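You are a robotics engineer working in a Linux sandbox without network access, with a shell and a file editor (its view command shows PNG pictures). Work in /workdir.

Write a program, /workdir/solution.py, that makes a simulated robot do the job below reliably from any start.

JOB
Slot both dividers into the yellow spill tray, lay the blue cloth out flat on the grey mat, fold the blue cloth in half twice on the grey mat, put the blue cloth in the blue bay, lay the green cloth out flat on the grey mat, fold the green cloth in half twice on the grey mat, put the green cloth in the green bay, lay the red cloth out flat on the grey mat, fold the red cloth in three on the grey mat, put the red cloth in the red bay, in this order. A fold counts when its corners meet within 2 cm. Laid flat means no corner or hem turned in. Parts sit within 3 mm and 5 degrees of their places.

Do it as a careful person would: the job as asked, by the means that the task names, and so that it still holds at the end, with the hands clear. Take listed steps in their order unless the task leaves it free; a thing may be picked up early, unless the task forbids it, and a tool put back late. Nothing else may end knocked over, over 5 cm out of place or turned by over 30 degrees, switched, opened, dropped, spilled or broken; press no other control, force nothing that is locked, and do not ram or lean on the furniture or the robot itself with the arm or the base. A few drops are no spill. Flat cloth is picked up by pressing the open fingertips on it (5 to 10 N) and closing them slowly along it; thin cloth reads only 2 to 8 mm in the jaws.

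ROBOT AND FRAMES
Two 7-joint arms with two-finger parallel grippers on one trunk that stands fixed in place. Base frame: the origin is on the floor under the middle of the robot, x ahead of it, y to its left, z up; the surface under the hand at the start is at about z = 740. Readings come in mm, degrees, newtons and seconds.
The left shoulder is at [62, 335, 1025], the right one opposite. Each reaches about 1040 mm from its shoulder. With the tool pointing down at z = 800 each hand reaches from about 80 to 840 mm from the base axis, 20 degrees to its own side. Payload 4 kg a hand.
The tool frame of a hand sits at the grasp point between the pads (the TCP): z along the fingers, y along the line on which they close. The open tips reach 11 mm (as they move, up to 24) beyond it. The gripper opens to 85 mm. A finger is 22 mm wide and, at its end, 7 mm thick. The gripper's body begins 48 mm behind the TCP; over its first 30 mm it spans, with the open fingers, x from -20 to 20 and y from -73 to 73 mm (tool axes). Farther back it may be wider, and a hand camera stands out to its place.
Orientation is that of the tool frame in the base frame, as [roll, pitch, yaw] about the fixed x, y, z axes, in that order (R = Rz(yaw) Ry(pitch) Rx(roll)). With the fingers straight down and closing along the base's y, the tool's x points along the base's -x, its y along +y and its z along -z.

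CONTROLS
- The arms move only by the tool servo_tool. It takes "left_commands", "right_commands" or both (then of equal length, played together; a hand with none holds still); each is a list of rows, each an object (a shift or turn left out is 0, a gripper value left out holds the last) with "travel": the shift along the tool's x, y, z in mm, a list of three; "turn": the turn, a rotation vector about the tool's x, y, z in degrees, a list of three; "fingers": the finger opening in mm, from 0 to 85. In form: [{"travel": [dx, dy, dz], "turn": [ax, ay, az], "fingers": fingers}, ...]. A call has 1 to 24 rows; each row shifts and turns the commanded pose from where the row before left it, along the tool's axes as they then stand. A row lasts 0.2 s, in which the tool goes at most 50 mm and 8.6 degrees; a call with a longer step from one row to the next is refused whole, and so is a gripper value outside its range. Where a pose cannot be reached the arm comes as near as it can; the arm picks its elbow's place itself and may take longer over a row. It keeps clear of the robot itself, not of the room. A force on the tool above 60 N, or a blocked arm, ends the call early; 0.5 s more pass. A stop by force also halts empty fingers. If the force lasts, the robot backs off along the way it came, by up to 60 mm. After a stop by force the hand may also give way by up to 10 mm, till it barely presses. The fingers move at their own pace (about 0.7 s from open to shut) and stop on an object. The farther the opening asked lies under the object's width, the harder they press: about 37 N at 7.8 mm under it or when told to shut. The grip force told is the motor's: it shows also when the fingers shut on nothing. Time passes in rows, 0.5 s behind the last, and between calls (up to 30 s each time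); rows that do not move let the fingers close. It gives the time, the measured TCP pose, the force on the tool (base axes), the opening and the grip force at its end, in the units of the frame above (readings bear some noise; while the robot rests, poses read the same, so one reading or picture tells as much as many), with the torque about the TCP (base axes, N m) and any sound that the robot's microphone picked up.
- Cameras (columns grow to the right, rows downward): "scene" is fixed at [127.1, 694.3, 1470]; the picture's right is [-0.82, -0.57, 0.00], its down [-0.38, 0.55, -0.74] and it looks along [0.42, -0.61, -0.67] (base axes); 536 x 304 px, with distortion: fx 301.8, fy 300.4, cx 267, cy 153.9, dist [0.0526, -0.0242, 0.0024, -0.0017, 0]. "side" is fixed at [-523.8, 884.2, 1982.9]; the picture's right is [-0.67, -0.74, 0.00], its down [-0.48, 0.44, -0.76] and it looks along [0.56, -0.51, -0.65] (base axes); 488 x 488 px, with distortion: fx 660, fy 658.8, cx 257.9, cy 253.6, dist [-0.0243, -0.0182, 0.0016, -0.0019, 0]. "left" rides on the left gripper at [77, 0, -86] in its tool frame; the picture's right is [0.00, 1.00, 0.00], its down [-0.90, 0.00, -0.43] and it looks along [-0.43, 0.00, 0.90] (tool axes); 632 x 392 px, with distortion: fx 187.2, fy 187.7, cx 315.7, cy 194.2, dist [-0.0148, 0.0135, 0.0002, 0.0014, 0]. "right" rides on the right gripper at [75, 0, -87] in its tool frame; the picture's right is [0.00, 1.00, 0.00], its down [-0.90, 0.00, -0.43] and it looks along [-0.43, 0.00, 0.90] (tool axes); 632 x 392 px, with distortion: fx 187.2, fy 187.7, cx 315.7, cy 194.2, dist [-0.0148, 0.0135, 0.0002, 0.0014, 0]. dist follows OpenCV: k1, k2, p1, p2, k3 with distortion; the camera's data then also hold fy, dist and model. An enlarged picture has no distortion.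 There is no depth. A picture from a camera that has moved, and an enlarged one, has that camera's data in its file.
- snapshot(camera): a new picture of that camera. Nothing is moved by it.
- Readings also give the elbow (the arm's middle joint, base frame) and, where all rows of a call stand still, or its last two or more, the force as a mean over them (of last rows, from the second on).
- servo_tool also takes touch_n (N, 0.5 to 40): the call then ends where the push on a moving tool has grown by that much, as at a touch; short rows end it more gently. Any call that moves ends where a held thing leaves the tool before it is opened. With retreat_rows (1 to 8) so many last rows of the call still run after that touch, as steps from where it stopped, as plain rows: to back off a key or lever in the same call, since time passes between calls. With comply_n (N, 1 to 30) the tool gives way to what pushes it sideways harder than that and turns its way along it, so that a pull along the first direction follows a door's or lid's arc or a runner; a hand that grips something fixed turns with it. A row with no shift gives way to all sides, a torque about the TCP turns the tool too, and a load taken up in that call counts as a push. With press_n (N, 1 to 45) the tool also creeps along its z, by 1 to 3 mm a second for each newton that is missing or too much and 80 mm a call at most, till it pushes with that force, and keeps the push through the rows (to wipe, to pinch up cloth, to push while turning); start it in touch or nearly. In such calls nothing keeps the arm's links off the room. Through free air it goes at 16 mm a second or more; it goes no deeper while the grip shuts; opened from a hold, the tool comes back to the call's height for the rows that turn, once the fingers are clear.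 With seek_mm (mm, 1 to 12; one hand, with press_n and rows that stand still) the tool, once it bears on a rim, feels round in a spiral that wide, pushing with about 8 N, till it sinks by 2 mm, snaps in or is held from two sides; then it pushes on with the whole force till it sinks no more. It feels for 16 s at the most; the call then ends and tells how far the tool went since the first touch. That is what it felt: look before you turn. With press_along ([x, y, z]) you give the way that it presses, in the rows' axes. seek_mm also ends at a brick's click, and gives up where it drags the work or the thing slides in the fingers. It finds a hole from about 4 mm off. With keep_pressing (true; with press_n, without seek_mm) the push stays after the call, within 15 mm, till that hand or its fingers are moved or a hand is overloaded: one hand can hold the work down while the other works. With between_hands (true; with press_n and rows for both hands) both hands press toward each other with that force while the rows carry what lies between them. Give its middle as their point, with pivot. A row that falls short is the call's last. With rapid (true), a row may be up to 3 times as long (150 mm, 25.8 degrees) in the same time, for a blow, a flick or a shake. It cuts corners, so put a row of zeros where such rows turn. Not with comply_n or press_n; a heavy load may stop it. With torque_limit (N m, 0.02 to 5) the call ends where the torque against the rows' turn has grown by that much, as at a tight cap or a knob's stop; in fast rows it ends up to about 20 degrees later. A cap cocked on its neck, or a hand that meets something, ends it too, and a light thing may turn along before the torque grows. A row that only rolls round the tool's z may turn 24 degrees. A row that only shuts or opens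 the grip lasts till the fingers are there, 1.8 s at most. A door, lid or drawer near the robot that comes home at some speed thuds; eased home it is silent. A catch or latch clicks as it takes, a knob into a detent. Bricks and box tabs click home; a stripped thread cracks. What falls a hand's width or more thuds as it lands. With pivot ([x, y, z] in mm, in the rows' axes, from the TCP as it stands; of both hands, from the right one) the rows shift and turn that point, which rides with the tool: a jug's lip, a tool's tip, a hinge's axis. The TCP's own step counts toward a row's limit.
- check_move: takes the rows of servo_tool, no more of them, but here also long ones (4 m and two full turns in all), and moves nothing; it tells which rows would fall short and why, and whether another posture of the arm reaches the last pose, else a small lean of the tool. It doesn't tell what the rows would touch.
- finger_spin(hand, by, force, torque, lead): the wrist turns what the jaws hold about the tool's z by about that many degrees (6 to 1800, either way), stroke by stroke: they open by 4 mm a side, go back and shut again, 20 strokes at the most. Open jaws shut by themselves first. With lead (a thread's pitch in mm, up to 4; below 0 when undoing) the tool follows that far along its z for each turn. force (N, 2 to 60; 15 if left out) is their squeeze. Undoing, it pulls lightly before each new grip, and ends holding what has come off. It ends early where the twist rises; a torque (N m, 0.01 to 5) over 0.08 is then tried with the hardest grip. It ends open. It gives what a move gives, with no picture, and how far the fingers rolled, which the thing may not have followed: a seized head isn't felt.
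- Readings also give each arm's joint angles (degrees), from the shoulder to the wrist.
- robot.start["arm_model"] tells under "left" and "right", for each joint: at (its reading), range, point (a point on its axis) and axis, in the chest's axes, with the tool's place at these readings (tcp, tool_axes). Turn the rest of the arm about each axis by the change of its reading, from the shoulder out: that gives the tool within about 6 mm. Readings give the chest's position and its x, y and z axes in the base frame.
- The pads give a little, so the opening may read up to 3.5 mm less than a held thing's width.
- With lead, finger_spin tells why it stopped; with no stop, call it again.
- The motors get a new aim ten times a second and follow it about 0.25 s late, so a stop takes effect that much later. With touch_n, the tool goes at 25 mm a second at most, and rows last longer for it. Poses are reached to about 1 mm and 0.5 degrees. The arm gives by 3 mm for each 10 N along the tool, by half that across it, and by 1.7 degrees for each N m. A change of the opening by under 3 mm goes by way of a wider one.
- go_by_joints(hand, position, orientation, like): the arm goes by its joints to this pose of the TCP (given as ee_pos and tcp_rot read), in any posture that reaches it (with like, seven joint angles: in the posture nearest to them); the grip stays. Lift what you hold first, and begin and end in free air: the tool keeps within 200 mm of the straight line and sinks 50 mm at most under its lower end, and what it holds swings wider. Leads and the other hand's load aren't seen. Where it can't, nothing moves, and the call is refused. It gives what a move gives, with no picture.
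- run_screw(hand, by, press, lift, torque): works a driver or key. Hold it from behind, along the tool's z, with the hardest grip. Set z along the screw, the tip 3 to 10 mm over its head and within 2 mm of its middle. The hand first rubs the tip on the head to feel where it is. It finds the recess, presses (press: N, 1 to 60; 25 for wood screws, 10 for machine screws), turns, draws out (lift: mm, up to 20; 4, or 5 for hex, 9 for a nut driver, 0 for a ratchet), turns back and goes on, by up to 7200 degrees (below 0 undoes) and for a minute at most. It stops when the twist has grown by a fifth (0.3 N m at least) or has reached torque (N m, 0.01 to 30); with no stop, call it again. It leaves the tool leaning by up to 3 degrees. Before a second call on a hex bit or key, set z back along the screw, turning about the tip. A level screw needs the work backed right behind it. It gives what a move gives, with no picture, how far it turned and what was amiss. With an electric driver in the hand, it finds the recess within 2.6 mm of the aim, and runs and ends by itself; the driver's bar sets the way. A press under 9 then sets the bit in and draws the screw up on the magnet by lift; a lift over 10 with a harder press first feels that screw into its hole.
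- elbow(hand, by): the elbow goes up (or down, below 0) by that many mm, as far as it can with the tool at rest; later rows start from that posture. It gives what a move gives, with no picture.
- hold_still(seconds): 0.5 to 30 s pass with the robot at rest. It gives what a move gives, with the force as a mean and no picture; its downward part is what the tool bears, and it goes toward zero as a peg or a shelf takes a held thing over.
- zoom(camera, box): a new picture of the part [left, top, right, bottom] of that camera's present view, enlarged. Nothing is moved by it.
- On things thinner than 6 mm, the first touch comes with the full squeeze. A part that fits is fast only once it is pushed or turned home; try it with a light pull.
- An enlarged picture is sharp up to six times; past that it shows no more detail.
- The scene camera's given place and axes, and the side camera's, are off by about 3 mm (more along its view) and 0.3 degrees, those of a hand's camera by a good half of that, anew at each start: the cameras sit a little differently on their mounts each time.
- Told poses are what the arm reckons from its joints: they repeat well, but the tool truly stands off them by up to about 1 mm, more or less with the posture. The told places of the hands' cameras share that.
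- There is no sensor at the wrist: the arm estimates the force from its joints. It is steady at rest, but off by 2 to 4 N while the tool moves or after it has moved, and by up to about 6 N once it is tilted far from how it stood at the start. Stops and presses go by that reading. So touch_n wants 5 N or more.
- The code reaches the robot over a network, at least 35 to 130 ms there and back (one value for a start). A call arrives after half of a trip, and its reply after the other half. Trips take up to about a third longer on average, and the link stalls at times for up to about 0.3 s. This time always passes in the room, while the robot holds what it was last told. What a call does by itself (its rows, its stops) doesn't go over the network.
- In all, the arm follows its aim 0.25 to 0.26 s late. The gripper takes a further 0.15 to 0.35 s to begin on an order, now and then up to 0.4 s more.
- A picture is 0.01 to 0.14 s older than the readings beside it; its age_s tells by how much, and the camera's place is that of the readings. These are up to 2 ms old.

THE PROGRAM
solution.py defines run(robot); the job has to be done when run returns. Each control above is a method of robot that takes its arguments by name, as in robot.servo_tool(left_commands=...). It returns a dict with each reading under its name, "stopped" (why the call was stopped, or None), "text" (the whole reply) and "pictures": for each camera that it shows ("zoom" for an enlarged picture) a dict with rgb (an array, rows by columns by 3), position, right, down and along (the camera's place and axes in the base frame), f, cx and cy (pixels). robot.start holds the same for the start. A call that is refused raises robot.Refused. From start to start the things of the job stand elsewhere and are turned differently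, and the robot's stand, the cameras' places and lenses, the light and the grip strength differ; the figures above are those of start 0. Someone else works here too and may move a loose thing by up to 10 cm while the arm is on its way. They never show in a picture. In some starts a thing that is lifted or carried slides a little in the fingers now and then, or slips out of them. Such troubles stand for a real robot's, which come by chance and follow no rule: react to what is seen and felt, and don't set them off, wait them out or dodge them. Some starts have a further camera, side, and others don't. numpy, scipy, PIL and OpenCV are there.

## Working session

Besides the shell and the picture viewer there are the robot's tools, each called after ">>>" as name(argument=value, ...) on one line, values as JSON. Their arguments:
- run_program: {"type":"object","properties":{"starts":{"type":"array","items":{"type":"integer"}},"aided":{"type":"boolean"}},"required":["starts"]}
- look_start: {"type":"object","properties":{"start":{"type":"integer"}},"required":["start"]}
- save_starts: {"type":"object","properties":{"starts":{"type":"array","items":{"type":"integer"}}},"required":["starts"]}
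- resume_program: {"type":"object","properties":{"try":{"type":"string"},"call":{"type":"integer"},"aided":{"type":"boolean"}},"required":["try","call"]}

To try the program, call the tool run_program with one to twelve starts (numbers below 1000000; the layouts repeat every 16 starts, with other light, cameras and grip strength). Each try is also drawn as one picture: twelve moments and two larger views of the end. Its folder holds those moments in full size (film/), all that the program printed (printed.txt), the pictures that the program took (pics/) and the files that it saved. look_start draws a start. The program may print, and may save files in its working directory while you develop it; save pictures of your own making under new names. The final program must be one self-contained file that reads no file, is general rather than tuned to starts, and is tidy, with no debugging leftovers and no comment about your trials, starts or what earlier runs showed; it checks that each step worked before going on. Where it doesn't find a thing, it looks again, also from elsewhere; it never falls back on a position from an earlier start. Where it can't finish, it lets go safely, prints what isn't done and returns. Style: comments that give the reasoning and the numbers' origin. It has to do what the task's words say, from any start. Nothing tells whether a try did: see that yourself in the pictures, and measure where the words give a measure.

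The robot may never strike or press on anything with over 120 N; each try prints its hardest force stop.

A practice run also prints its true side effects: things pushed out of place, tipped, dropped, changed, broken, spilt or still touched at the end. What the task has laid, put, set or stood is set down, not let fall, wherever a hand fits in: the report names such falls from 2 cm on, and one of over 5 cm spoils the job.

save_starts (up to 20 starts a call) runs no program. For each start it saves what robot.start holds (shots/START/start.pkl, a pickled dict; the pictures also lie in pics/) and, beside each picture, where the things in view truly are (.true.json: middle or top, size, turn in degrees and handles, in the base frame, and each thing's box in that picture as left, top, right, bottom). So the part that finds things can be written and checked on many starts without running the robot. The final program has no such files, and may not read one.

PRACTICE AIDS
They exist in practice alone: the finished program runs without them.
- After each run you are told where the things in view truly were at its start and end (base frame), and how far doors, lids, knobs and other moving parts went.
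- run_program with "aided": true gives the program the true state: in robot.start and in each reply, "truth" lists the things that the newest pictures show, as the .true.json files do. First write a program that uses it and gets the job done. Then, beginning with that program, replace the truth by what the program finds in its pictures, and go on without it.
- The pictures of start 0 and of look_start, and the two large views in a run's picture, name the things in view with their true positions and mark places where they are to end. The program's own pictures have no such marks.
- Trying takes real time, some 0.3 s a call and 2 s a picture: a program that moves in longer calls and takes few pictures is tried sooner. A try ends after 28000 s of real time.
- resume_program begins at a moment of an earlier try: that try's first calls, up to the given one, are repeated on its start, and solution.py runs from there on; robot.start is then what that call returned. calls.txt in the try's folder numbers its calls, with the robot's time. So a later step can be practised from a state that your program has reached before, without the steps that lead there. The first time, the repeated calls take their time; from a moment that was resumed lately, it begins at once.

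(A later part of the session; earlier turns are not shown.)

```bash
cd /workdir && ls && ls dev
```

```text
dev
pics
runs
shots
solution.py
start0
a_core.py
b.sh
b_cloth_see.py
base.py
c_room.py
c_see.py
d_cloth.py
data.py
dbg.py
dl.sh
e_div.py
fake.py
k.py
kin.py
l.sh
mont.py
old2_d_cloth.py
old3_d_cloth.py
old4_d_cloth.py
old_a_core.py
old_d_cloth.py
old_halve.py
ops.py
pairs.py
pick.py
seq.py
show.py
trace.py
vis.py
x1.py
x10.py
x11.py
x12.py
x13.py
x14.py
x15.py
x16.py
x17.py
x2.py
x3.py
x4.py
x5.py
x6.py
x7.py
x8.py
x9.py
xdiv.py
xlib.py
xroom.py
xtrial.py
zs.sh
```

```bash
cd /workdir && cat dev/a_core.py
```

```text
import itertools

import numpy as np
import cv2
from scipy import ndimage, optimize
from scipy.spatial.transform import Rotation

HANDS = ('left', 'right')
X, Y, UP = np.array([1., 0.]), np.array([0., 1.]), np.array([0., 0., 1.])
TABLE = 740.
MAT, MAT_TOP = np.array([300., 330.]), TABLE + 1
TRAY, FLOOR, RIM = np.array([346., 308.]), TABLE + 4, TABLE + 34
THICK, HIGH = 4., 40.
CLOTHS = {'blue': (260, 260), 'green': (260, 260), 'red': (260, 300)}
TIP = 24.  # The shut fingertips end this far beyond the TCP.


class Trouble(Exception):
    """A step has failed; the text tells which."""


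# ---------------------------------------------------------------- geometry

def vec(*parts):
    return np.hstack(parts).astype(float)


def unit(v):
    return np.asarray(v, float) / max(np.linalg.norm(v), 1e-9)


def norm(v):
    return float(np.linalg.norm(v))


def heading(v):
    return float(np.degrees(np.arctan2(v[1], v[0])))


def along(degrees):
    return vec(np.cos(np.radians(degrees)), np.sin(np.radians(degrees)))


def normal(v):
    return vec(-v[1], v[0])


def wrap(degrees, period=360.):
    return (degrees + period / 2) % period - period / 2


def turn_about(axis, degrees):
    return cv2.Rodrigues(unit(axis) * np.radians(degrees))[0]


def tipped(lean, toward):
    """The turn that tips downward fingers by `lean` degrees toward the heading `toward`."""
    return turn_about(vec(-normal(along(toward)), 0), lean)


def hand_down(camera_side, lean=0., toward=0.):
    """Fingers down, with the hand camera (the tool's x) on the side of the given heading."""
    return tipped(lean, toward) @ turn_about(UP, camera_side) @ np.diag([1., -1., -1.])


def ring(centre, radius, z):
    return np.array([vec(centre[:2] + radius * along(a), z) for a in range(0, 360, 15)])


# ---------------------------------------------------------------- cameras

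def project(pic, points):
    """Pixels of base-frame points; points behind the camera land far outside the picture."""
    d = np.asarray(points, float) - pic['position']
    depth = np.maximum(d @ pic['along'], 1e-3)
    x, y = np.clip(d @ pic['right'] / depth, -3, 3), np.clip(d @ pic['down'] / depth, -3, 3)
    if pic.get('dist') is not None:
        k1, k2, p1, p2, k3 = pic['dist']
        r2 = x * x + y * y
        gain = 1 + np.minimum(r2, 4) * (k1 + np.minimum(r2, 4) * (k2 + np.minimum(r2, 4) * k3))
        x, y = (x * gain + 2 * p1 * x * y + p2 * (r2 + 2 * x * x),
                y * gain + p1 * (r2 + 2 * y * y) + 2 * p2 * x * y)
    return np.stack([pic['f'] * x + pic['cx'], pic.get('fy', pic['f']) * y + pic['cy']], -1)


def sample(pic, points, image=None):
    """The picture's values at base-frame points (a grid of them), and which of them are in view."""
    image = pic['rgb'] if image is None else image
    uv = project(pic, points).astype(np.float32)
    seen = (uv[..., 0] >= 0) & (uv[..., 0] <= image.shape[1] - 1) & (uv[..., 1] >= 0) & (uv[..., 1] <= image.shape[0] - 1)
    return cv2.remap(image, uv[..., 0], uv[..., 1], cv2.INTER_LINEAR, borderMode=cv2.BORDER_REPLICATE), seen


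class Plan:
    """A picture redrawn as a map of the level plane at height z: columns along x, rows along y."""

    def __init__(self, pic, low, high, z, cell):
        self.pic, self.low, self.z, self.cell = pic, vec(low), z, cell
        x, y = np.meshgrid(np.arange(low[0], high[0], cell), np.arange(low[1], high[1], cell))
        self.xy = np.stack([x, y], -1)
        self.rgb, self.seen = sample(pic, np.dstack([x, y, np.full_like(x, z)]))

    def map(self, image):
        """An image that was made from the picture, redrawn likewise."""
        return sample(self.pic, np.dstack([self.xy, np.full(self.seen.shape, self.z)]), image)[0]

    def to_mm(self, pixels):
        return self.low + np.asarray(pixels, float) * self.cell

    def to_px(self, points):
        return (np.asarray(points, float)[..., :2] - self.low) / self.cell


# ---------------------------------------------------------------- arms

class Chain:
    """An arm with its elbow straight up, by the lengths in robot.start, to choose poses that it reaches with ease."""

    def __init__(self, start, hand):
        model = start['arm_model'][hand]
        points, axes, tcp = np.array(model['point']), np.array(model['axis']), vec(model['tcp'])
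        self.shoulder = vec(points[0][:2], points[1][2]) + start['chest position']
        links = np.diff([points[1], points[3], points[5], tcp], axis=0)
        self.lengths = np.linalg.norm(links, axis=1)
        # The two arms count their rolling joints in opposite senses.
        self.senses = np.sign([axes[0][2], 1, 1, 1, axes[4] @ links[1], 1, axes[6] @ links[2]])

    def posture(self, pos, rot):
        """(joint angles, elbow, wrist) at a pose, or None if it is out of easy reach."""
        upper, fore, hand = self.lengths
        wrist = pos - hand * rot[:, 2]
        span = wrist - self.shoulder
        bend = np.arccos(np.clip((span @ span - upper ** 2 - fore ** 2) / (2 * upper * fore), -1, 1))
        lift = np.arctan2(norm(span[:2]), span[2]) - np.arctan2(fore * np.sin(bend), upper + fore * np.cos(bend))
        out = along(heading(span))
        pointing = vec(np.sin(lift + bend) * out, np.cos(lift + bend))
        across = vec(normal(out), 0)
        rest = np.array([np.cross(across, pointing), across, pointing]) @ rot * (-1, -1, 1)
        joints = vec(heading(span), np.degrees([lift, 0, bend]), heading(rest[:, 2]),
                     np.degrees(np.arccos(np.clip(rest[2, 2], -1, 1))), heading(rest[2] * (-1, 1, 1))) * self.senses
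        # Some ten degrees inside the ranges, and 20 from a stretched elbow.
        if 20 < joints[3] < 138 and abs(joints[4]) < 120 and joints[5] < 110 and abs(joints[6]) < 155:
            return joints, self.shoulder + upper * vec(np.sin(lift) * out, np.cos(lift)), wrist
        return None

    def body(self, pos, rot):
        """The forearm, hand and camera at a pose, as spheres (x, y, z, radius)."""
        _, elbow, wrist = self.posture(pos, rot)
        links = np.vstack([np.linspace(elbow, wrist, 6), np.linspace(wrist, pos - 142 * rot[:, 2], 4)])
        hand = np.array([[0, 0, 5, 18], [0, 30, -40, 24], [0, -30, -40, 24], [0, 0, -90, 42], [76, 25, -100, 28], [76, -25, -100, 28]])
        return np.vstack([np.c_[links, np.full(len(links), 50)], np.c_[pos + hand[:, :3] @ rot.T, hand[:, 3]]])


def clearance(a, b):
    return float((np.linalg.norm(a[:, None, :3] - b[:, :3], axis=2) - a[:, 3:] - b[:, 3]).min())


class Rig:
    """The robot, moved by poses in the base frame."""

    def __init__(self, robot):
        self.robot, self.reply = robot, robot.start
        self.chain = {h: Chain(robot.start, h) for h in HANDS}
        self.mount = {}
        self.trim = {h: np.zeros(3) for h in HANDS}  # How far each camera truly sits from its told place, in tool axes.
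        for h in HANDS:
            pic, rot = robot.start['pictures'][h], self.rot(h)
            self.mount[h] = dict(pic, position=rot.T @ (pic['position'] - self.pos(h)),
                                 **{k: rot.T @ pic[k] for k in ('right', 'down', 'along')})

    def call(self, control, **arguments):
        reply = getattr(self.robot, control)(**arguments)
        if 'left_ee_pos' in reply:
            self.reply = reply
        return reply

    def pos(self, hand):
        return vec(self.reply[hand + '_ee_pos'])

    def rot(self, hand):
        return Rotation.from_euler('xyz', self.reply[hand + '_tcp_rot'], degrees=True).as_matrix()

    def gap(self, hand):
        return self.reply[hand + '_finger_gap']

    def force(self, hand):
        return vec(self.reply[hand + '_contact_force'])

    def outward(self, hand, point):
        """Heading from the shoulder to the point. With the camera on that side the wrist roll is mid-range."""
        return heading(point[:2] - self.chain[hand].shoulder[:2])

    def reaches(self, hand, pos, rot):
        return self.chain[hand].posture(pos, rot) is not None

    def reset_posture(self, hand, pos, rot):
        try:
            self.call('go_by_joints', hand=hand, position=pos.tolist(), like=self.chain[hand].posture(pos, rot)[0].tolist(),
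                      orientation=Rotation.from_matrix(rot).as_euler('xyz', degrees=True).tolist())
        except self.robot.Refused:
            self.move({hand: (pos, rot)})

    def tilt_and_spin(self, hand, pos, rot):
        """An orientation as a tilt of the fingers and a spin about the vertical. The spin is counted
        round the middle of the wrist's range, so that a turn never passes the wrist's end stop."""
        axis = np.cross(-UP, rot[:, 2])
        tilt = unit(axis) * np.arctan2(norm(axis), -rot[2, 2])
        spin = heading(Rotation.from_rotvec(-tilt).apply(rot[:, 0]))
        middle = self.outward(hand, pos - 300 * rot[:, 2])
        return vec(tilt, middle + wrap(spin - middle))

    def move(self, ways, step=48., fingers=None, **options):
        """Move one hand or both together through lists of poses (position, orientation; None keeps
        it), at most `step` mm a row. Returns why the move was stopped, or None."""
        ways = {h: w if isinstance(w, list) else [w] for h, w in ways.items()}
        states = {h: [vec(self.pos(h), self.tilt_and_spin(h, self.pos(h), self.rot(h)))] for h in ways}
        for k in range(max(len(w) for w in ways.values())):
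            goals, count = {}, 1
            for h, way in ways.items():
                pos, rot = way[min(k, len(way) - 1)]
                last = states[h][-1]
                goals[h] = vec(last[:3] if pos is None else pos,
                               last[3:] if rot is None else self.tilt_and_spin(h, last[:3] if pos is None else pos, rot))
                change = goals[h] - last
                # A row may turn 8.6 degrees.
                turn = np.hypot(np.degrees(norm(change[3:6])), change[6])
                count = max(count, int(np.ceil(norm(change[:3]) / step - 1e-6)), int(np.ceil(turn / 8.)))
            for h in ways:
                states[h] += list(np.linspace(states[h][-1], goals[h], count + 1)[1:])
        rows = {}
        for h, track in states.items():
            rots = [Rotation.from_rotvec(s[3:6]).as_matrix() @ hand_down(s[6]) for s in track]
            rows[h] = [{'travel': (r0.T @ (s1 - s0)[:3]).tolist(),
                        'turn': Rotation.from_matrix(r0.T @ r1).as_rotvec(degrees=True).tolist()}
                       for s0, s1, r0, r1 in zip(track, track[1:], rots, rots[1:])]
            opening = fingers.get(h) if isinstance(fingers, dict) else fingers
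            if opening is not None:
                rows[h][0]['fingers'] = float(opening)
        return self.play(rows, **options)

    def follow(self, ways, step):
        """Like move, but after a stop the hands go on from the leg on which they stand."""
        for _ in range(3):
            hand = next(iter(ways))
            points = np.array([self.pos(hand)] + [pos for pos, _ in ways[hand]])
            stopped = self.move(ways, step)
            if not stopped or 'arm on' in stopped:
                return
            detours = (np.linalg.norm(points[:-1] - self.pos(hand), axis=1) + np.linalg.norm(points[1:] - self.pos(hand), axis=1)
                       - np.linalg.norm(np.diff(points, axis=0), axis=1))
            ways = {h: way[int(detours.argmin()):] for h, way in ways.items()}

    def play(self, rows, **options):
        for first in range(0, len(next(iter(rows.values()))), 24):
            self.call('servo_tool', **{h + '_commands': r[first:first + 24] for h, r in rows.items()}, **options)
            if self.reply['stopped']:
                return self.reply['stopped']
        return None

    def set_fingers(self, hands, *openings, **options):
        return self.play({h: [{'fingers': float(w)} for w in openings] for h in hands}, **options)

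    def camera(self, hand, pos=None, rot=None):
        """The hand camera's data with the tool at the given pose, or as it stands."""
        pos, rot = (self.pos(hand), self.rot(hand)) if pos is None else (pos, rot)
        mount = self.mount[hand]
        return dict(mount, position=pos + rot @ mount['position'], **{k: rot @ mount[k] for k in ('right', 'down', 'along')})

    def wide_view(self, hand):
        """The part of the hand camera's picture that lies above the fingers."""
        pic = self.call('snapshot', camera=hand)['pictures'][hand]
        return dict(pic, rgb=pic['rgb'][:int(pic['cy']) + 8])

    def close_up(self, hand, points):
        """An enlarged picture of the hand's camera that takes in the points."""
        cam = self.camera(hand)
        size = vec(cam['rgb'].shape[1::-1])
        uv = project(cam, points)
        # An enlargement is sharp up to six times.
        half = np.minimum(np.maximum(np.ptp(uv, axis=0), size / 6), size) / 2
        middle = np.clip((uv.min(0) + uv.max(0)) / 2, half, size - half)
        box = np.round(vec(middle - half, middle + half)).astype(int).tolist()
        pic = self.call('zoom', camera=hand, box=box)['pictures']['zoom']
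        return dict(pic, position=pic['position'] + self.rot(hand) @ self.trim[hand])

    def view_pose(self, hand, point, distance, camera_side=None):
        """A pose that shows the point clear of the fingers, as nearly from above as the reach allows."""
        out = self.outward(hand, point)
        for lean in (0, 8, 16, 24, 32, 40, 48):
            rot = hand_down(out if camera_side is None else camera_side, lean, out)
            # Above the fingers the picture spans from 0.37 ahead of the tool's z to 0.59 behind it, per unit of distance.
            pos = point - rot @ (distance * unit([-0.11, 0, 1]) + self.mount[hand]['position'])
            if self.reaches(hand, pos, rot):
                return pos, rot
        raise Trouble('no view of a thing at %s' % np.round(point))

    def side_view(self, hand, point, toward, elevation, distance):
        """A pose that shows the point from the side, looking along the heading `toward`."""
        sight = vec(np.cos(np.radians(elevation)) * along(toward), -np.sin(np.radians(elevation)))
        for side, lean in ((toward, 95), (toward, 85), (toward, 75), (toward + 180, 60), (toward + 180, 70)):
            rot = hand_down(side, lean - elevation, toward)
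            pos = point - distance * sight - rot @ self.mount[hand]['position']
            if self.reaches(hand, pos, rot):
                return pos, rot
        raise Trouble('no view of a thing at %s' % np.round(point))
```

```bash
cd /workdir && cat dev/d_cloth.py
```

```text
# ---------------------------------------------------------------- handling cloth

P = dict(tol=14., tries=1, short2=0., short3=5., stow_bite=38., stow_held=32., bite=38., held=32., side1=14., side2=22., tilt=3., force=7.,
         apex=0.75, slant=50., flip_drag=False, drag_inset=38., inset=34., open=26., sweep=20., arc=(62., 62.), tip=12., pull=22., back=14., halve_side=20.)


def tip_pose(point, z, rot):
    """The pose with the shut fingertips over the point and their lowest edge at height z."""
    return vec(point, z + 11 * abs(rot[2, 0]) + 7 * abs(rot[2, 1])) - TIP * rot[:, 2], rot


class Grip:
    """A pinch: the open jaws come down with their middle at `first` and shut at `point`, along
    `inward`. With a tilt, the finger on the side away from `inward` is the lower one."""

    def __init__(self, first, point, inward, width, tilt=0., lean_cost=0.5):
        self.first, self.point, self.inward, self.width = first, point, inward, width
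        self.tilt, self.lean_cost, self.slant_cost = tilt, lean_cost, 0.


def pleat(point, across):
    """Both fingers on the cloth. The crease that this leaves runs into the cloth and lies down again."""
    return Grip(point, point, across, 38.)


def hem_grip(edge, inward, pinned=False, bite=None, lean_cost=0.5):
    """A pinch square to an edge, with the outer finger on the table beside it. The plain one draws
    the top layer toward the edge. In the pinned one the inner finger stays put while the outer
    one shoves all layers into the jaws, and the rest of the cloth lies still."""
    bite = bite or P['bite']
    first = edge + (bite - 8) / 2 * inward
    return Grip(first, edge + bite * inward if pinned else first, inward, bite + 8, P['tilt'] if pinned else 2., lean_cost)


class Cloth:
    def __init__(self, rig, room, colour):
        self.rig, self.room, self.colour, self.size = rig, room, colour, vec(CLOTHS[colour])
        self.mat, self.z = room.mat, MAT_TOP
        self.place = self.held = None
        self.ahead = X

    # -- looking

    def view(self, place, radius, height):
        """The outline, if the cloth lies about there and is wholly in view."""
        rig = self.rig
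        for _ in range(3):
            centre = vec(place, MAT_TOP + height)
            self.room.present('left', rig.view_pose('left', centre, 400, 0))
            shape = find_cloth(rig.close_up('left', ring(centre, radius, MAT_TOP)), self.colour, centre, self.mat, self.room.over_tray)
            if shape is None:
                break
            self.place = place = (shape.outline.min(0) + shape.outline.max(0)) / 2
            if shape.whole:
                return shape
            radius = max(radius + 40, 195)
        return None

    def look(self, radius=195., height=1.):
        known = [] if self.place is None else [self.place]
        spots = self.room.search(lambda pic: spot_cloth(pic, self.colour, self.room.over_tray), self.mat + vec(150, 230))
        for place in itertools.chain(known, spots):
            shape = self.view(place, radius, height)
            if shape is not None:
                return shape
        raise Trouble('the %s cloth is not to be seen' % self.colour)

    # -- planning and doing one move of the cloth

    def ways(self, hand, grip, track):
        """All ways in which the hand can take the grip and follow the track of (place, height over
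        the mat, swing about the vertical[, slant of the fingers, its heading]): a list of (cost, poses, bodies)."""
        rig, chain, found = self.rig, self.rig.chain[hand], []
        shares = (1, 0.8, 0.6, 0.3, 0) if any(len(stage) > 3 for stage in track) else (1,)
        # At the pinch the hand leans only about the closing line, so that both fingers touch.
        for side, lean, share in itertools.product((90, -90), (0, 8, -8, 16, -16, 24, -24, 32, -32), shares):
            spin = heading(grip.inward) + side
            rot = tipped(grip.tilt, heading(grip.inward)) @ hand_down(spin, lean, spin)
            poses, swung = [tip_pose(grip.point, self.z, rot)], 0
            cost = grip.lean_cost * abs(lean) + grip.slant_cost * (1 - share)
            postures = [chain.posture(*poses[0])]
            for xy, height, swing, *slant in track:
                if postures[-1] is None:
                    break
                turned = (tipped(share * slant[0], slant[1]) if slant else np.eye(3)) @ turn_about(UP, swing) @ rot
                for extra in (0,) if slant and share else (0, 8, -8, 16, -16, 24, -24):
                    pose = tip_pose(xy, self.z + height, tipped(extra, rig.outward(hand, xy)) @ turned)
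                    posture = chain.posture(*pose)
                    if posture is not None:
                        break
                # The wrist must not have to go round the other way, which would wring the cloth.
                wrung = abs(rig.tilt_and_spin(hand, *pose)[3] - rig.tilt_and_spin(hand, *poses[-1])[3] - swing + swung) > 120
                poses.append(pose)
                postures.append(None if wrung else posture)
                cost, swung = cost + 0.15 * abs(extra), swing
            if postures[-1] is not None:
                # With its wrist nearly straight the arm swings its elbow out, and on the right there is a wall.
                cost += 4 * (hand == 'right') * max(max(32 - q[5], 0) * (q[0] < 15) for q, _, _ in postures)
                found.append((cost, poses, [chain.body(*pose) for pose in poses]))
        return sorted(found, key=lambda way: way[0])

    def plan(self, choices):
        """The best of the choices, each (cost, {hand: (grip, track)}, anything), as
        ({hand: (grip, poses)}, anything); or None."""
        best, least = None, np.inf
        for cost, jobs, note in sorted(choices, key=lambda c: c[0]):
            if cost >= least:
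                break
            for ways in itertools.product(*(self.ways(h, *job) for h, job in jobs.items())):
                total = cost + sum(w[0] for w in ways)
                if total >= least:
                    continue
                room = min(map(clearance, ways[0][2], ways[1][2])) if len(ways) == 2 else 50
                total += max(30 - room, 0)
                if room > 15 and total < least:
                    best, least = ({h: (jobs[h][0], w[1]) for h, w in zip(jobs, ways)}, note), total
        return best

    def work_jaws(self, jobs, start, end, shifts, force):
        """With the fingertips pressed on the cloth, go from one opening to another while the hands shift."""
        rig = self.rig
        # The push must have built up before the fingers begin to move.
        rig.play({h: [{'fingers': float(start[h])}] * 8 for h in jobs}, press_n=force)
        for _ in range(4):
            left = {h: (end - rig.gap(h)) / (end - start[h]) for h in jobs}
            count = max(int(max(abs(end - rig.gap(h)) for h in jobs) // 4), 1)
            rows = {h: [{'fingers': float(f), 'travel': (rig.rot(h).T @ vec(shifts[h], 0) * left[h] / count).tolist()}
                        for f in np.linspace(min(rig.gap(h), 85), end, count + 1)[1:]] * any(map(norm, shifts.values())) + [{'fingers': float(end)}]
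                    for h in jobs}
            # A call may end early where cloth slips about between the fingers.
            if not rig.play(rows, press_n=force):
                return

    def pinch(self, jobs):
        rig = self.rig
        widths = {h: grip.width for h, (grip, _) in jobs.items()}
        shoves = {h: grip.point - grip.first for h, (grip, _) in jobs.items()}
        firsts = {h: (poses[0][0] - vec(shoves[h], -1), poses[0][1]) for h, (_, poses) in jobs.items()}
        if self.room.approach(firsts, widths):
            self.work_jaws(jobs, widths, 0, shoves, P['force'])
            # Empty jaws read 0.1 mm or less, a single hem 1.6 or more.
            if all(rig.gap(h) > 0.5 for h in jobs):
                return True
            rig.set_fingers(jobs, 30)
        rig.move({h: (rig.pos(h) + 70 * UP, None) for h in jobs})
        return False

    def carry(self, jobs, step, first=1, last=None):
        """Follow the tracks to their ends even if a hand loses its hold, so that nothing is let fall."""
        self.rig.follow({h: poses[first:last] for h, (_, poses) in jobs.items()}, step)

    def unpinch(self, jobs, ahead):
        """Press the pleats down and draw them open again, moving ahead so that the cloth behind gets taut."""
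        rig = self.rig
        self.work_jaws(jobs, dict.fromkeys(jobs, 0), 44, dict.fromkeys(jobs, (22 + P['pull']) * ahead), 7.)
        rig.move({h: (rig.pos(h) + 75 * UP, None) for h in jobs})

    @staticmethod
    def landing(place, ahead, swing):
        """The last stages of trailing a pleat to its place. They end with a step back, so that the hem falls forward."""
        return [(place + (s - P['pull']) * ahead, z, swing) for s, z in ((-45, 60), (P['back'], 30), (0, 2))]

    # -- laying out

    def drag_out(self, tip, inward):
        """Lift the cloth by a corner till it hangs free, and trail it across the mat."""
        x, choices = np.clip(self.mat[0], 400, 450), []
        for turned, (hand, side) in itertools.product((0, 30, -30, 60, -60), (('left', 1), ('right', -1))):
            grip, ahead = pleat(tip + P['drag_inset'] * inward, along(heading(inward) + turned)), -side * Y
            for turns in (0, 1):
                swing = wrap(heading(ahead if P['flip_drag'] else -ahead) - heading(grip.inward))
                swing -= turns * 360 * np.sign(swing)
                start, end = (vec(x, self.mat[1] + y) for y in ((330, -100) if side > 0 else (-190, 200)))
                track = [(grip.point, 150, 0), ((grip.point + start) / 2, norm(self.size) - 20, swing / 2), (start, norm(self.size) - 20, swing)]
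                if abs(swing) < 230:
                    choices.append((abs(turned) / 2 + 40 * (side < 0) + abs(swing) / 20, {hand: (grip, track + self.landing(end, ahead, swing))}, ahead))
        plan = self.plan(choices)
        if plan is None:
            return False
        if self.pinch(plan[0]):
            self.carry(plan[0], 45)
            self.unpinch(*plan)
            self.place, self.held = self.mat + 45 * Y, self.rig.pos(next(iter(plan[0])))[:2]
        return True

    def lay(self, grips, spacing, hem):
        """Lift the cloth by two places of a hem, the first at a corner and the second `spacing` mm
        along it, and trail it onto the mat. `hem` is the hem's length if both are at corners."""
        choices, e = [], unit(grips[1].point - grips[0].point)
        inward = normal(e) * np.sign(normal(e) @ (grips[0].inward + grips[1].inward))
        for (ahead, cost), order, turns in itertools.product(((-Y, 0), (X, 4), (-X, 8), (Y, 20)), (HANDS, HANDS[::-1]), (0, 1)):
            swing = wrap(heading(-ahead) - heading(inward))
            swing -= turns * 360 * np.sign(swing)
            # The mat is longer along y, and so the cloth is to lie.
            wide, deep = self.size[::-1] if ahead[0] else self.size
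            if abs(swing) > 190 or (hem and hem != wide):
                continue
            onward = turn_about(UP, swing)[:2, :2] @ e
            first = self.mat - (spacing if hem else wide - 32) / 2 * onward
            hang = (self.size.sum() - hem if hem else np.hypot(self.size.max(), self.size.max() - spacing)) - P['inset'] - 12
            back, end = (185 if ahead[0] else 240 if ahead[1] < 0 else 150), deep / 2 - P['inset'] - 19
            jobs, middle = {}, (grips[0].point + grips[1].point) / 2
            for h, grip, line in zip(order, grips, (first, first + spacing * onward)):
                # Half way to the mat, the hem has made half of its swing.
                halfway = (middle + first + spacing / 2 * onward - back * ahead) / 2 + turn_about(UP, swing / 2)[:2, :2] @ (grip.point - middle)
                turn = swing + wrap(heading(inward) - heading(grip.inward))
                jobs[h] = grip, [(grip.point, 140, 0), (halfway, hang + 35, turn / 2), (line - back * ahead, hang + 35, turn),
                                 (line - (back - 30) * ahead, hang - 5, turn)] + self.landing(line + end * ahead, ahead, turn)
            choices.append((0.1 * abs(swing) + cost * (2 if self.size[0] != self.size[1] else 1), jobs, ahead))
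        plan = self.plan(choices)
        if plan is None:
            return False
        if self.pinch(plan[0]):
            self.carry(plan[0], 42)
            self.unpinch(*plan)
            self.place, self.ahead = self.mat, plan[1]
        return True

    def hem_length(self, length):
        return self.size[np.abs(self.size - length).argmin()]

    def hems(self, shape):
        """The pairs of grips on a hem that the outline offers: (merit, grips, spacing, hem)."""
        found, count, inset = [], len(shape.outline), P['inset']
        if shape.area > 0.85 * self.size.prod():
            for k in range(4):
                a, b = shape.quad[k], shape.quad[(k + 1) % 4]
                e, hem = unit(b - a), self.hem_length(shape.sides[k] + 6)
                beside = np.abs((shape.outline - a) @ normal(e)) < 5
                flaws = shape.missing[k] + shape.missing[(k + 1) % 4] + abs(shape.sides[k] - hem) + 100 * np.mean(shape.shadow[beside])
                points = [p + inset * normal(e) for p in (a + 16 * e, b - 16 * e)]
                found.append((450 - 4 * flaws, [pleat(p, normal(e)) for p in points], norm(points[0] - points[1]), hem))
        own = [c for c in shape.corners if c['doubt'] < 1.8]
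        for corner, way in itertools.product(own, (-1, 1)):
            def grips(distance):
                at = (corner['index'] + way * np.array([16, int(distance)])) % count
                line = shape.outline[shape.span(corner['index'], 16 * way, int(distance) * way)]
                return ([pleat(shape.outline[i] + inset * shape.inward[i], shape.inward[i]) for i in at],
                        np.linalg.norm(np.diff(line[::12], axis=0), axis=1).mean() * len(line) / 12)
            for other in own:
                distance = (other['index'] - corner['index']) * way % count
                hem = self.hem_length(distance + 6)
                if abs(distance - hem) < 24 and corner['hems'][way] > distance - 25:
                    found.append((420 - 70 * (corner['doubt'] + other['doubt']), *grips(distance - 16), hem))
            for distance in range(min(corner['hems'][way] - 12, 235), 110, -30):
                found.append((distance + 50 - 100 * max(corner['doubt'], 0.6), *grips(distance), None))
        return sorted(found, key=lambda f: -f[0])

    def flaws(self, shape):
        """By how many mm the outline departs from the flat cloth's: (along its sides, at each corner)."""
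        quad = shape.edge(X)
        sides = np.linalg.norm(np.roll(quad, -1, 0) - quad, axis=1)
        return np.abs(sides - self.size[[1, 0, 1, 0]]).max(), shape.missing

    def on_mat(self, shape):
        return (np.abs(shape.outline - self.mat) < MAT / 2 + 2).all()

    def lay_flat(self):
        dragged = False
        for _ in range(P.get('ops', 7)):
            shape = self.look()
            sides, corners = self.flaws(shape)
            if sides < 13 and corners.max() < 7 and self.on_mat(shape):
                return shape
            if dragged:
                # What hung lowest is a corner of the cloth's own.
                for corner in shape.corners:
                    corner['doubt'] *= 0.5 if norm(corner['tip'] - self.held) > 0.78 * norm(self.size) else 1
            # Dragging by one corner again and again rolls the cloth up, so after it any hem will do.
            hems = [h for h in self.hems(shape) if h[0] > (-50 if dragged else 70)]
            dragged = not any(self.lay(*h[1:]) for h in hems[:8])
            if dragged:
                for corner in sorted(shape.corners, key=lambda c: c['doubt']):
                    if self.drag_out(corner['tip'], unit(corner['sides'][1] + corner['sides'][-1])):
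                        break
        raise Trouble('the %s cloth does not lie flat' % self.colour)

    # -- folding and stowing

    def withdraw(self, jobs):
        """Open a little and draw the fingers back along themselves, then up."""
        rig = self.rig
        rig.set_fingers(jobs, 14)
        rig.move({h: [(rig.pos(h) - 28 * rig.rot(h)[:, 2] + z * UP, None) for z in (0, 70)] for h in jobs}, step=20)

    def halve(self, shape):
        """Lift the cloth by its middle line, so that both halves hang down, and trail them onto the mat."""
        choices, ahead = [], -X
        for side, order, way in itertools.product((X, Y), (HANDS, HANDS[::-1]), (1, -1)):
            a, b, c, d = shape.edge(side)
            middle, e, half = (a + b + c + d) / 4, unit(a + d - b - c), norm(a + b - c - d) / 4
            swing, hang = wrap(way * 90 - heading(e)), half - 18
            end, jobs = self.mat + vec(P.get('strip_x', -15), 0) + (half / 2 - 18) * ahead, {}
            for h, sign in zip(order, (1, -1)):
                offset = sign * (norm(a + d - b - c) / 4 - P['halve_side'])
                grip = pleat(middle + offset * e, normal(e))
                line = end + way * offset * Y
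                jobs[h] = grip, [(grip.point, hang + 25, 0), (line - 1.3 * hang * ahead, hang + 25, swing)] + [
                    (line - s * hang * ahead, 4 + z * hang, swing, slant, heading(-ahead)) for s, z, slant in (
                        (1.0, 0.93, 0), (0.6, 0.6, 10), (0.2, 0.25, 30), (0, 0.03, 30))]
                grip.slant_cost = 10
            if abs(swing) < 135:
                choices.append((0.1 * abs(swing), jobs, None))
        plan = self.plan(choices)
        if plan is None or not self.pinch(plan[0]):
            return False
        self.carry(plan[0], 25)
        self.withdraw(plan[0])
        self.place = end - half / 2 * ahead
        return True

    def fold(self, a, b, to_a, to_b, layers, double=None):
        """Take the edge a-b (the cloth lies to its left) over to to_a-to_b, where `layers` will then lie."""
        rig, e, to_e = self.rig, unit(b - a), unit(to_b - to_a)
        swing, reach, ahead = wrap(heading(to_e) - heading(e)), norm(to_a + to_b - a - b) / 2, normal(to_e)
        spread = norm(b - a) / 2 - (P['side1'] if double is None else P['side2'])
        jobs, low, (behind, high) = [], 1.7 * layers + 3, P['arc']
        for offset in (-spread, spread):
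            edge, target = (a + b) / 2 + offset * e, (to_a + to_b) / 2 + offset * to_e
            # Of two layers, a leaning finger lets the lower hem slip through; at the crease (far side) that does no harm.
            grip = hem_grip(edge, normal(e), True, lean_cost=3 if double is not None and offset * e @ double > 0 else 0.5)
            grip.slant_cost = 30 if double is not None and offset * e @ double < 0 else 80
            end = target - P['held'] * ahead
            track = [(grip.point + share * (end - grip.point), z, swing * share)
                     for share, z in ((0.08, 30), (0.5, P['apex'] * reach / 2), (0.9, low + 22), (1, low))]
            track += [(end + P['sweep'] * ahead, low, swing)]
            track += [(target - (P['tip'] + s) * ahead, low + z, swing, share * P['slant'], heading(-ahead)) for s, z, share in (
                (0.4 * behind, 0.6 * high, 0.6), (behind, high, 1), (0.3 * behind, 0.45 * high, 1), (0, 0, 1))]
            jobs.append((grip, track))
        plan = self.plan([(0, dict(zip(order, jobs)), None) for order in (HANDS, HANDS[::-1])])
        if plan is None or not self.pinch(plan[0]):
            return False
        jobs = plan[0]
        self.carry(jobs, 25, 1, 5)
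        rig.set_fingers(jobs, P['open'])
        self.carry(jobs, 7, 5, 6)
        rig.set_fingers(jobs, 0)
        self.carry(jobs, 20, 6, 8)
        self.carry(jobs, 20, 8)
        self.withdraw(jobs)
        return True

    def fold_edge(self, shape, side, depth, layers, open_side=None):
        """Lay the edge that faces `side` so deep inside the opposite one. Returns the new outline, or None if it hasn't the due size."""
        for _ in range(3):
            a, b, c, d = shape.edge(side)
            folded = self.fold(a, b, d + depth * unit(a - d), c + depth * unit(b - c), layers, open_side)
            shape = self.look(170, layers + 1)
            if folded:
                due = vec(norm(b - a), (norm(d - a) + depth) / 2)
                return shape if np.abs(shape.extent(side) - due).max() < P['tol'] else None
        return None

    def fold_in_four(self, shape):
        self.halve(shape)
        shape = self.look(170, 3)
        if np.abs(shape.extent(X) - self.size / (1, 2)).max() > P['tol']:
            return None
        return self.fold_edge(shape, -Y, P['short2'], 4, X)

    def fold_in_three(self, shape):
        shape = self.fold_edge(shape, -Y, self.size[1] / 3 + P['short3'], 2)
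        return shape and self.fold_edge(shape, Y, 0, 3)

    def slide_in(self, shape):
        """Draw the packet by the middle of its crease over the tray's wall into the bay behind it."""
        room, (a, b, _, d) = self.room, shape.edge(-Y)
        grip = hem_grip((a + b) / 2, normal(unit(b - a)), True, bite=P['stow_bite'], lean_cost=1)
        (x, y), wall = room.labels[self.colour], TRAY[1] / 2
        end, swing = y - norm(d - a) / 2 + P['stow_held'], wrap(room.tray[2] + 90 - heading(grip.inward))
        track = [(grip.point, 12, 0)] + [(room.in_tray(vec(x, y)), z, swing) for y, z in (
            (wall + 45, 40), (wall + 10, 52), (wall - 40, 52), (end - 6, 42), (end - 6, 20), (end, 12))]
        return self.deliver([(0, {'right': (grip, track)}, None)])

    def lower_in(self, shape):
        """Lift the strip by one end and trail it along its bay, the same side up."""
        choices, bay = [], self.room.in_tray(self.room.labels[self.colour])
        for side, way in itertools.product((X, -X), (1, -1)):
            a, b, _, d = shape.edge(side)
            inward, length, ahead = normal(unit(b - a)), norm(d - a), way * along(self.room.tray[2])
            grip = hem_grip((a + b) / 2, inward, True, lean_cost=3)
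            hang, floor, swing = length - P['held'], FLOOR - MAT_TOP, wrap(heading(ahead) - heading(-inward))
            end, tail = bay + (length / 2 - P['held'] + 5) * ahead, bay - (length / 2 + 8) * ahead
            track = [(grip.point + 0.3 * hang * inward, 0.7 * hang, 0), (grip.point + 0.8 * hang * inward, hang + 65, 0),
                     (tail, hang + 65, swing), (tail, floor + hang + 5, swing)]
            track += [(end - hang * s * ahead, floor + 8 + hang * z, swing) for s, z in ((0.75, 0.85), (0.3, 0.4), (0, 0))]
            choices.append((0.1 * abs(swing), {'right': (grip, track)}, None))
        return self.deliver(choices)

    def deliver(self, choices):
        plan = self.plan(choices)
        if plan is None or not self.pinch(plan[0]):
            return False
        self.carry(plan[0], 25)
        self.rig.set_fingers(plan[0], 30)
        self.rig.move({'right': (self.rig.pos('right') + 90 * UP, None)}, step=30)
        return True

    def seen_in_bay(self):
        rig, room = self.rig, self.room
        centre = vec(room.in_tray(room.labels[self.colour]), FLOOR + 6)
        room.present('right', rig.view_pose('right', centre, 360, 0))
        return find_cloth(rig.close_up('right', ring(centre, 170, FLOOR)), self.colour, centre, self.mat)

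    def put_away(self):
        square = self.size[0] == self.size[1]
        for _ in range(P['tries']):
            shape = (self.fold_in_four if square else self.fold_in_three)(self.lay_flat())
            for _ in range(3 * bool(shape)):
                if (self.slide_in if square else self.lower_in)(shape):
                    return self.seen_in_bay()
                shape = self.look(170, 5)
        raise Trouble('the %s cloth is not folded' % self.colour)
```

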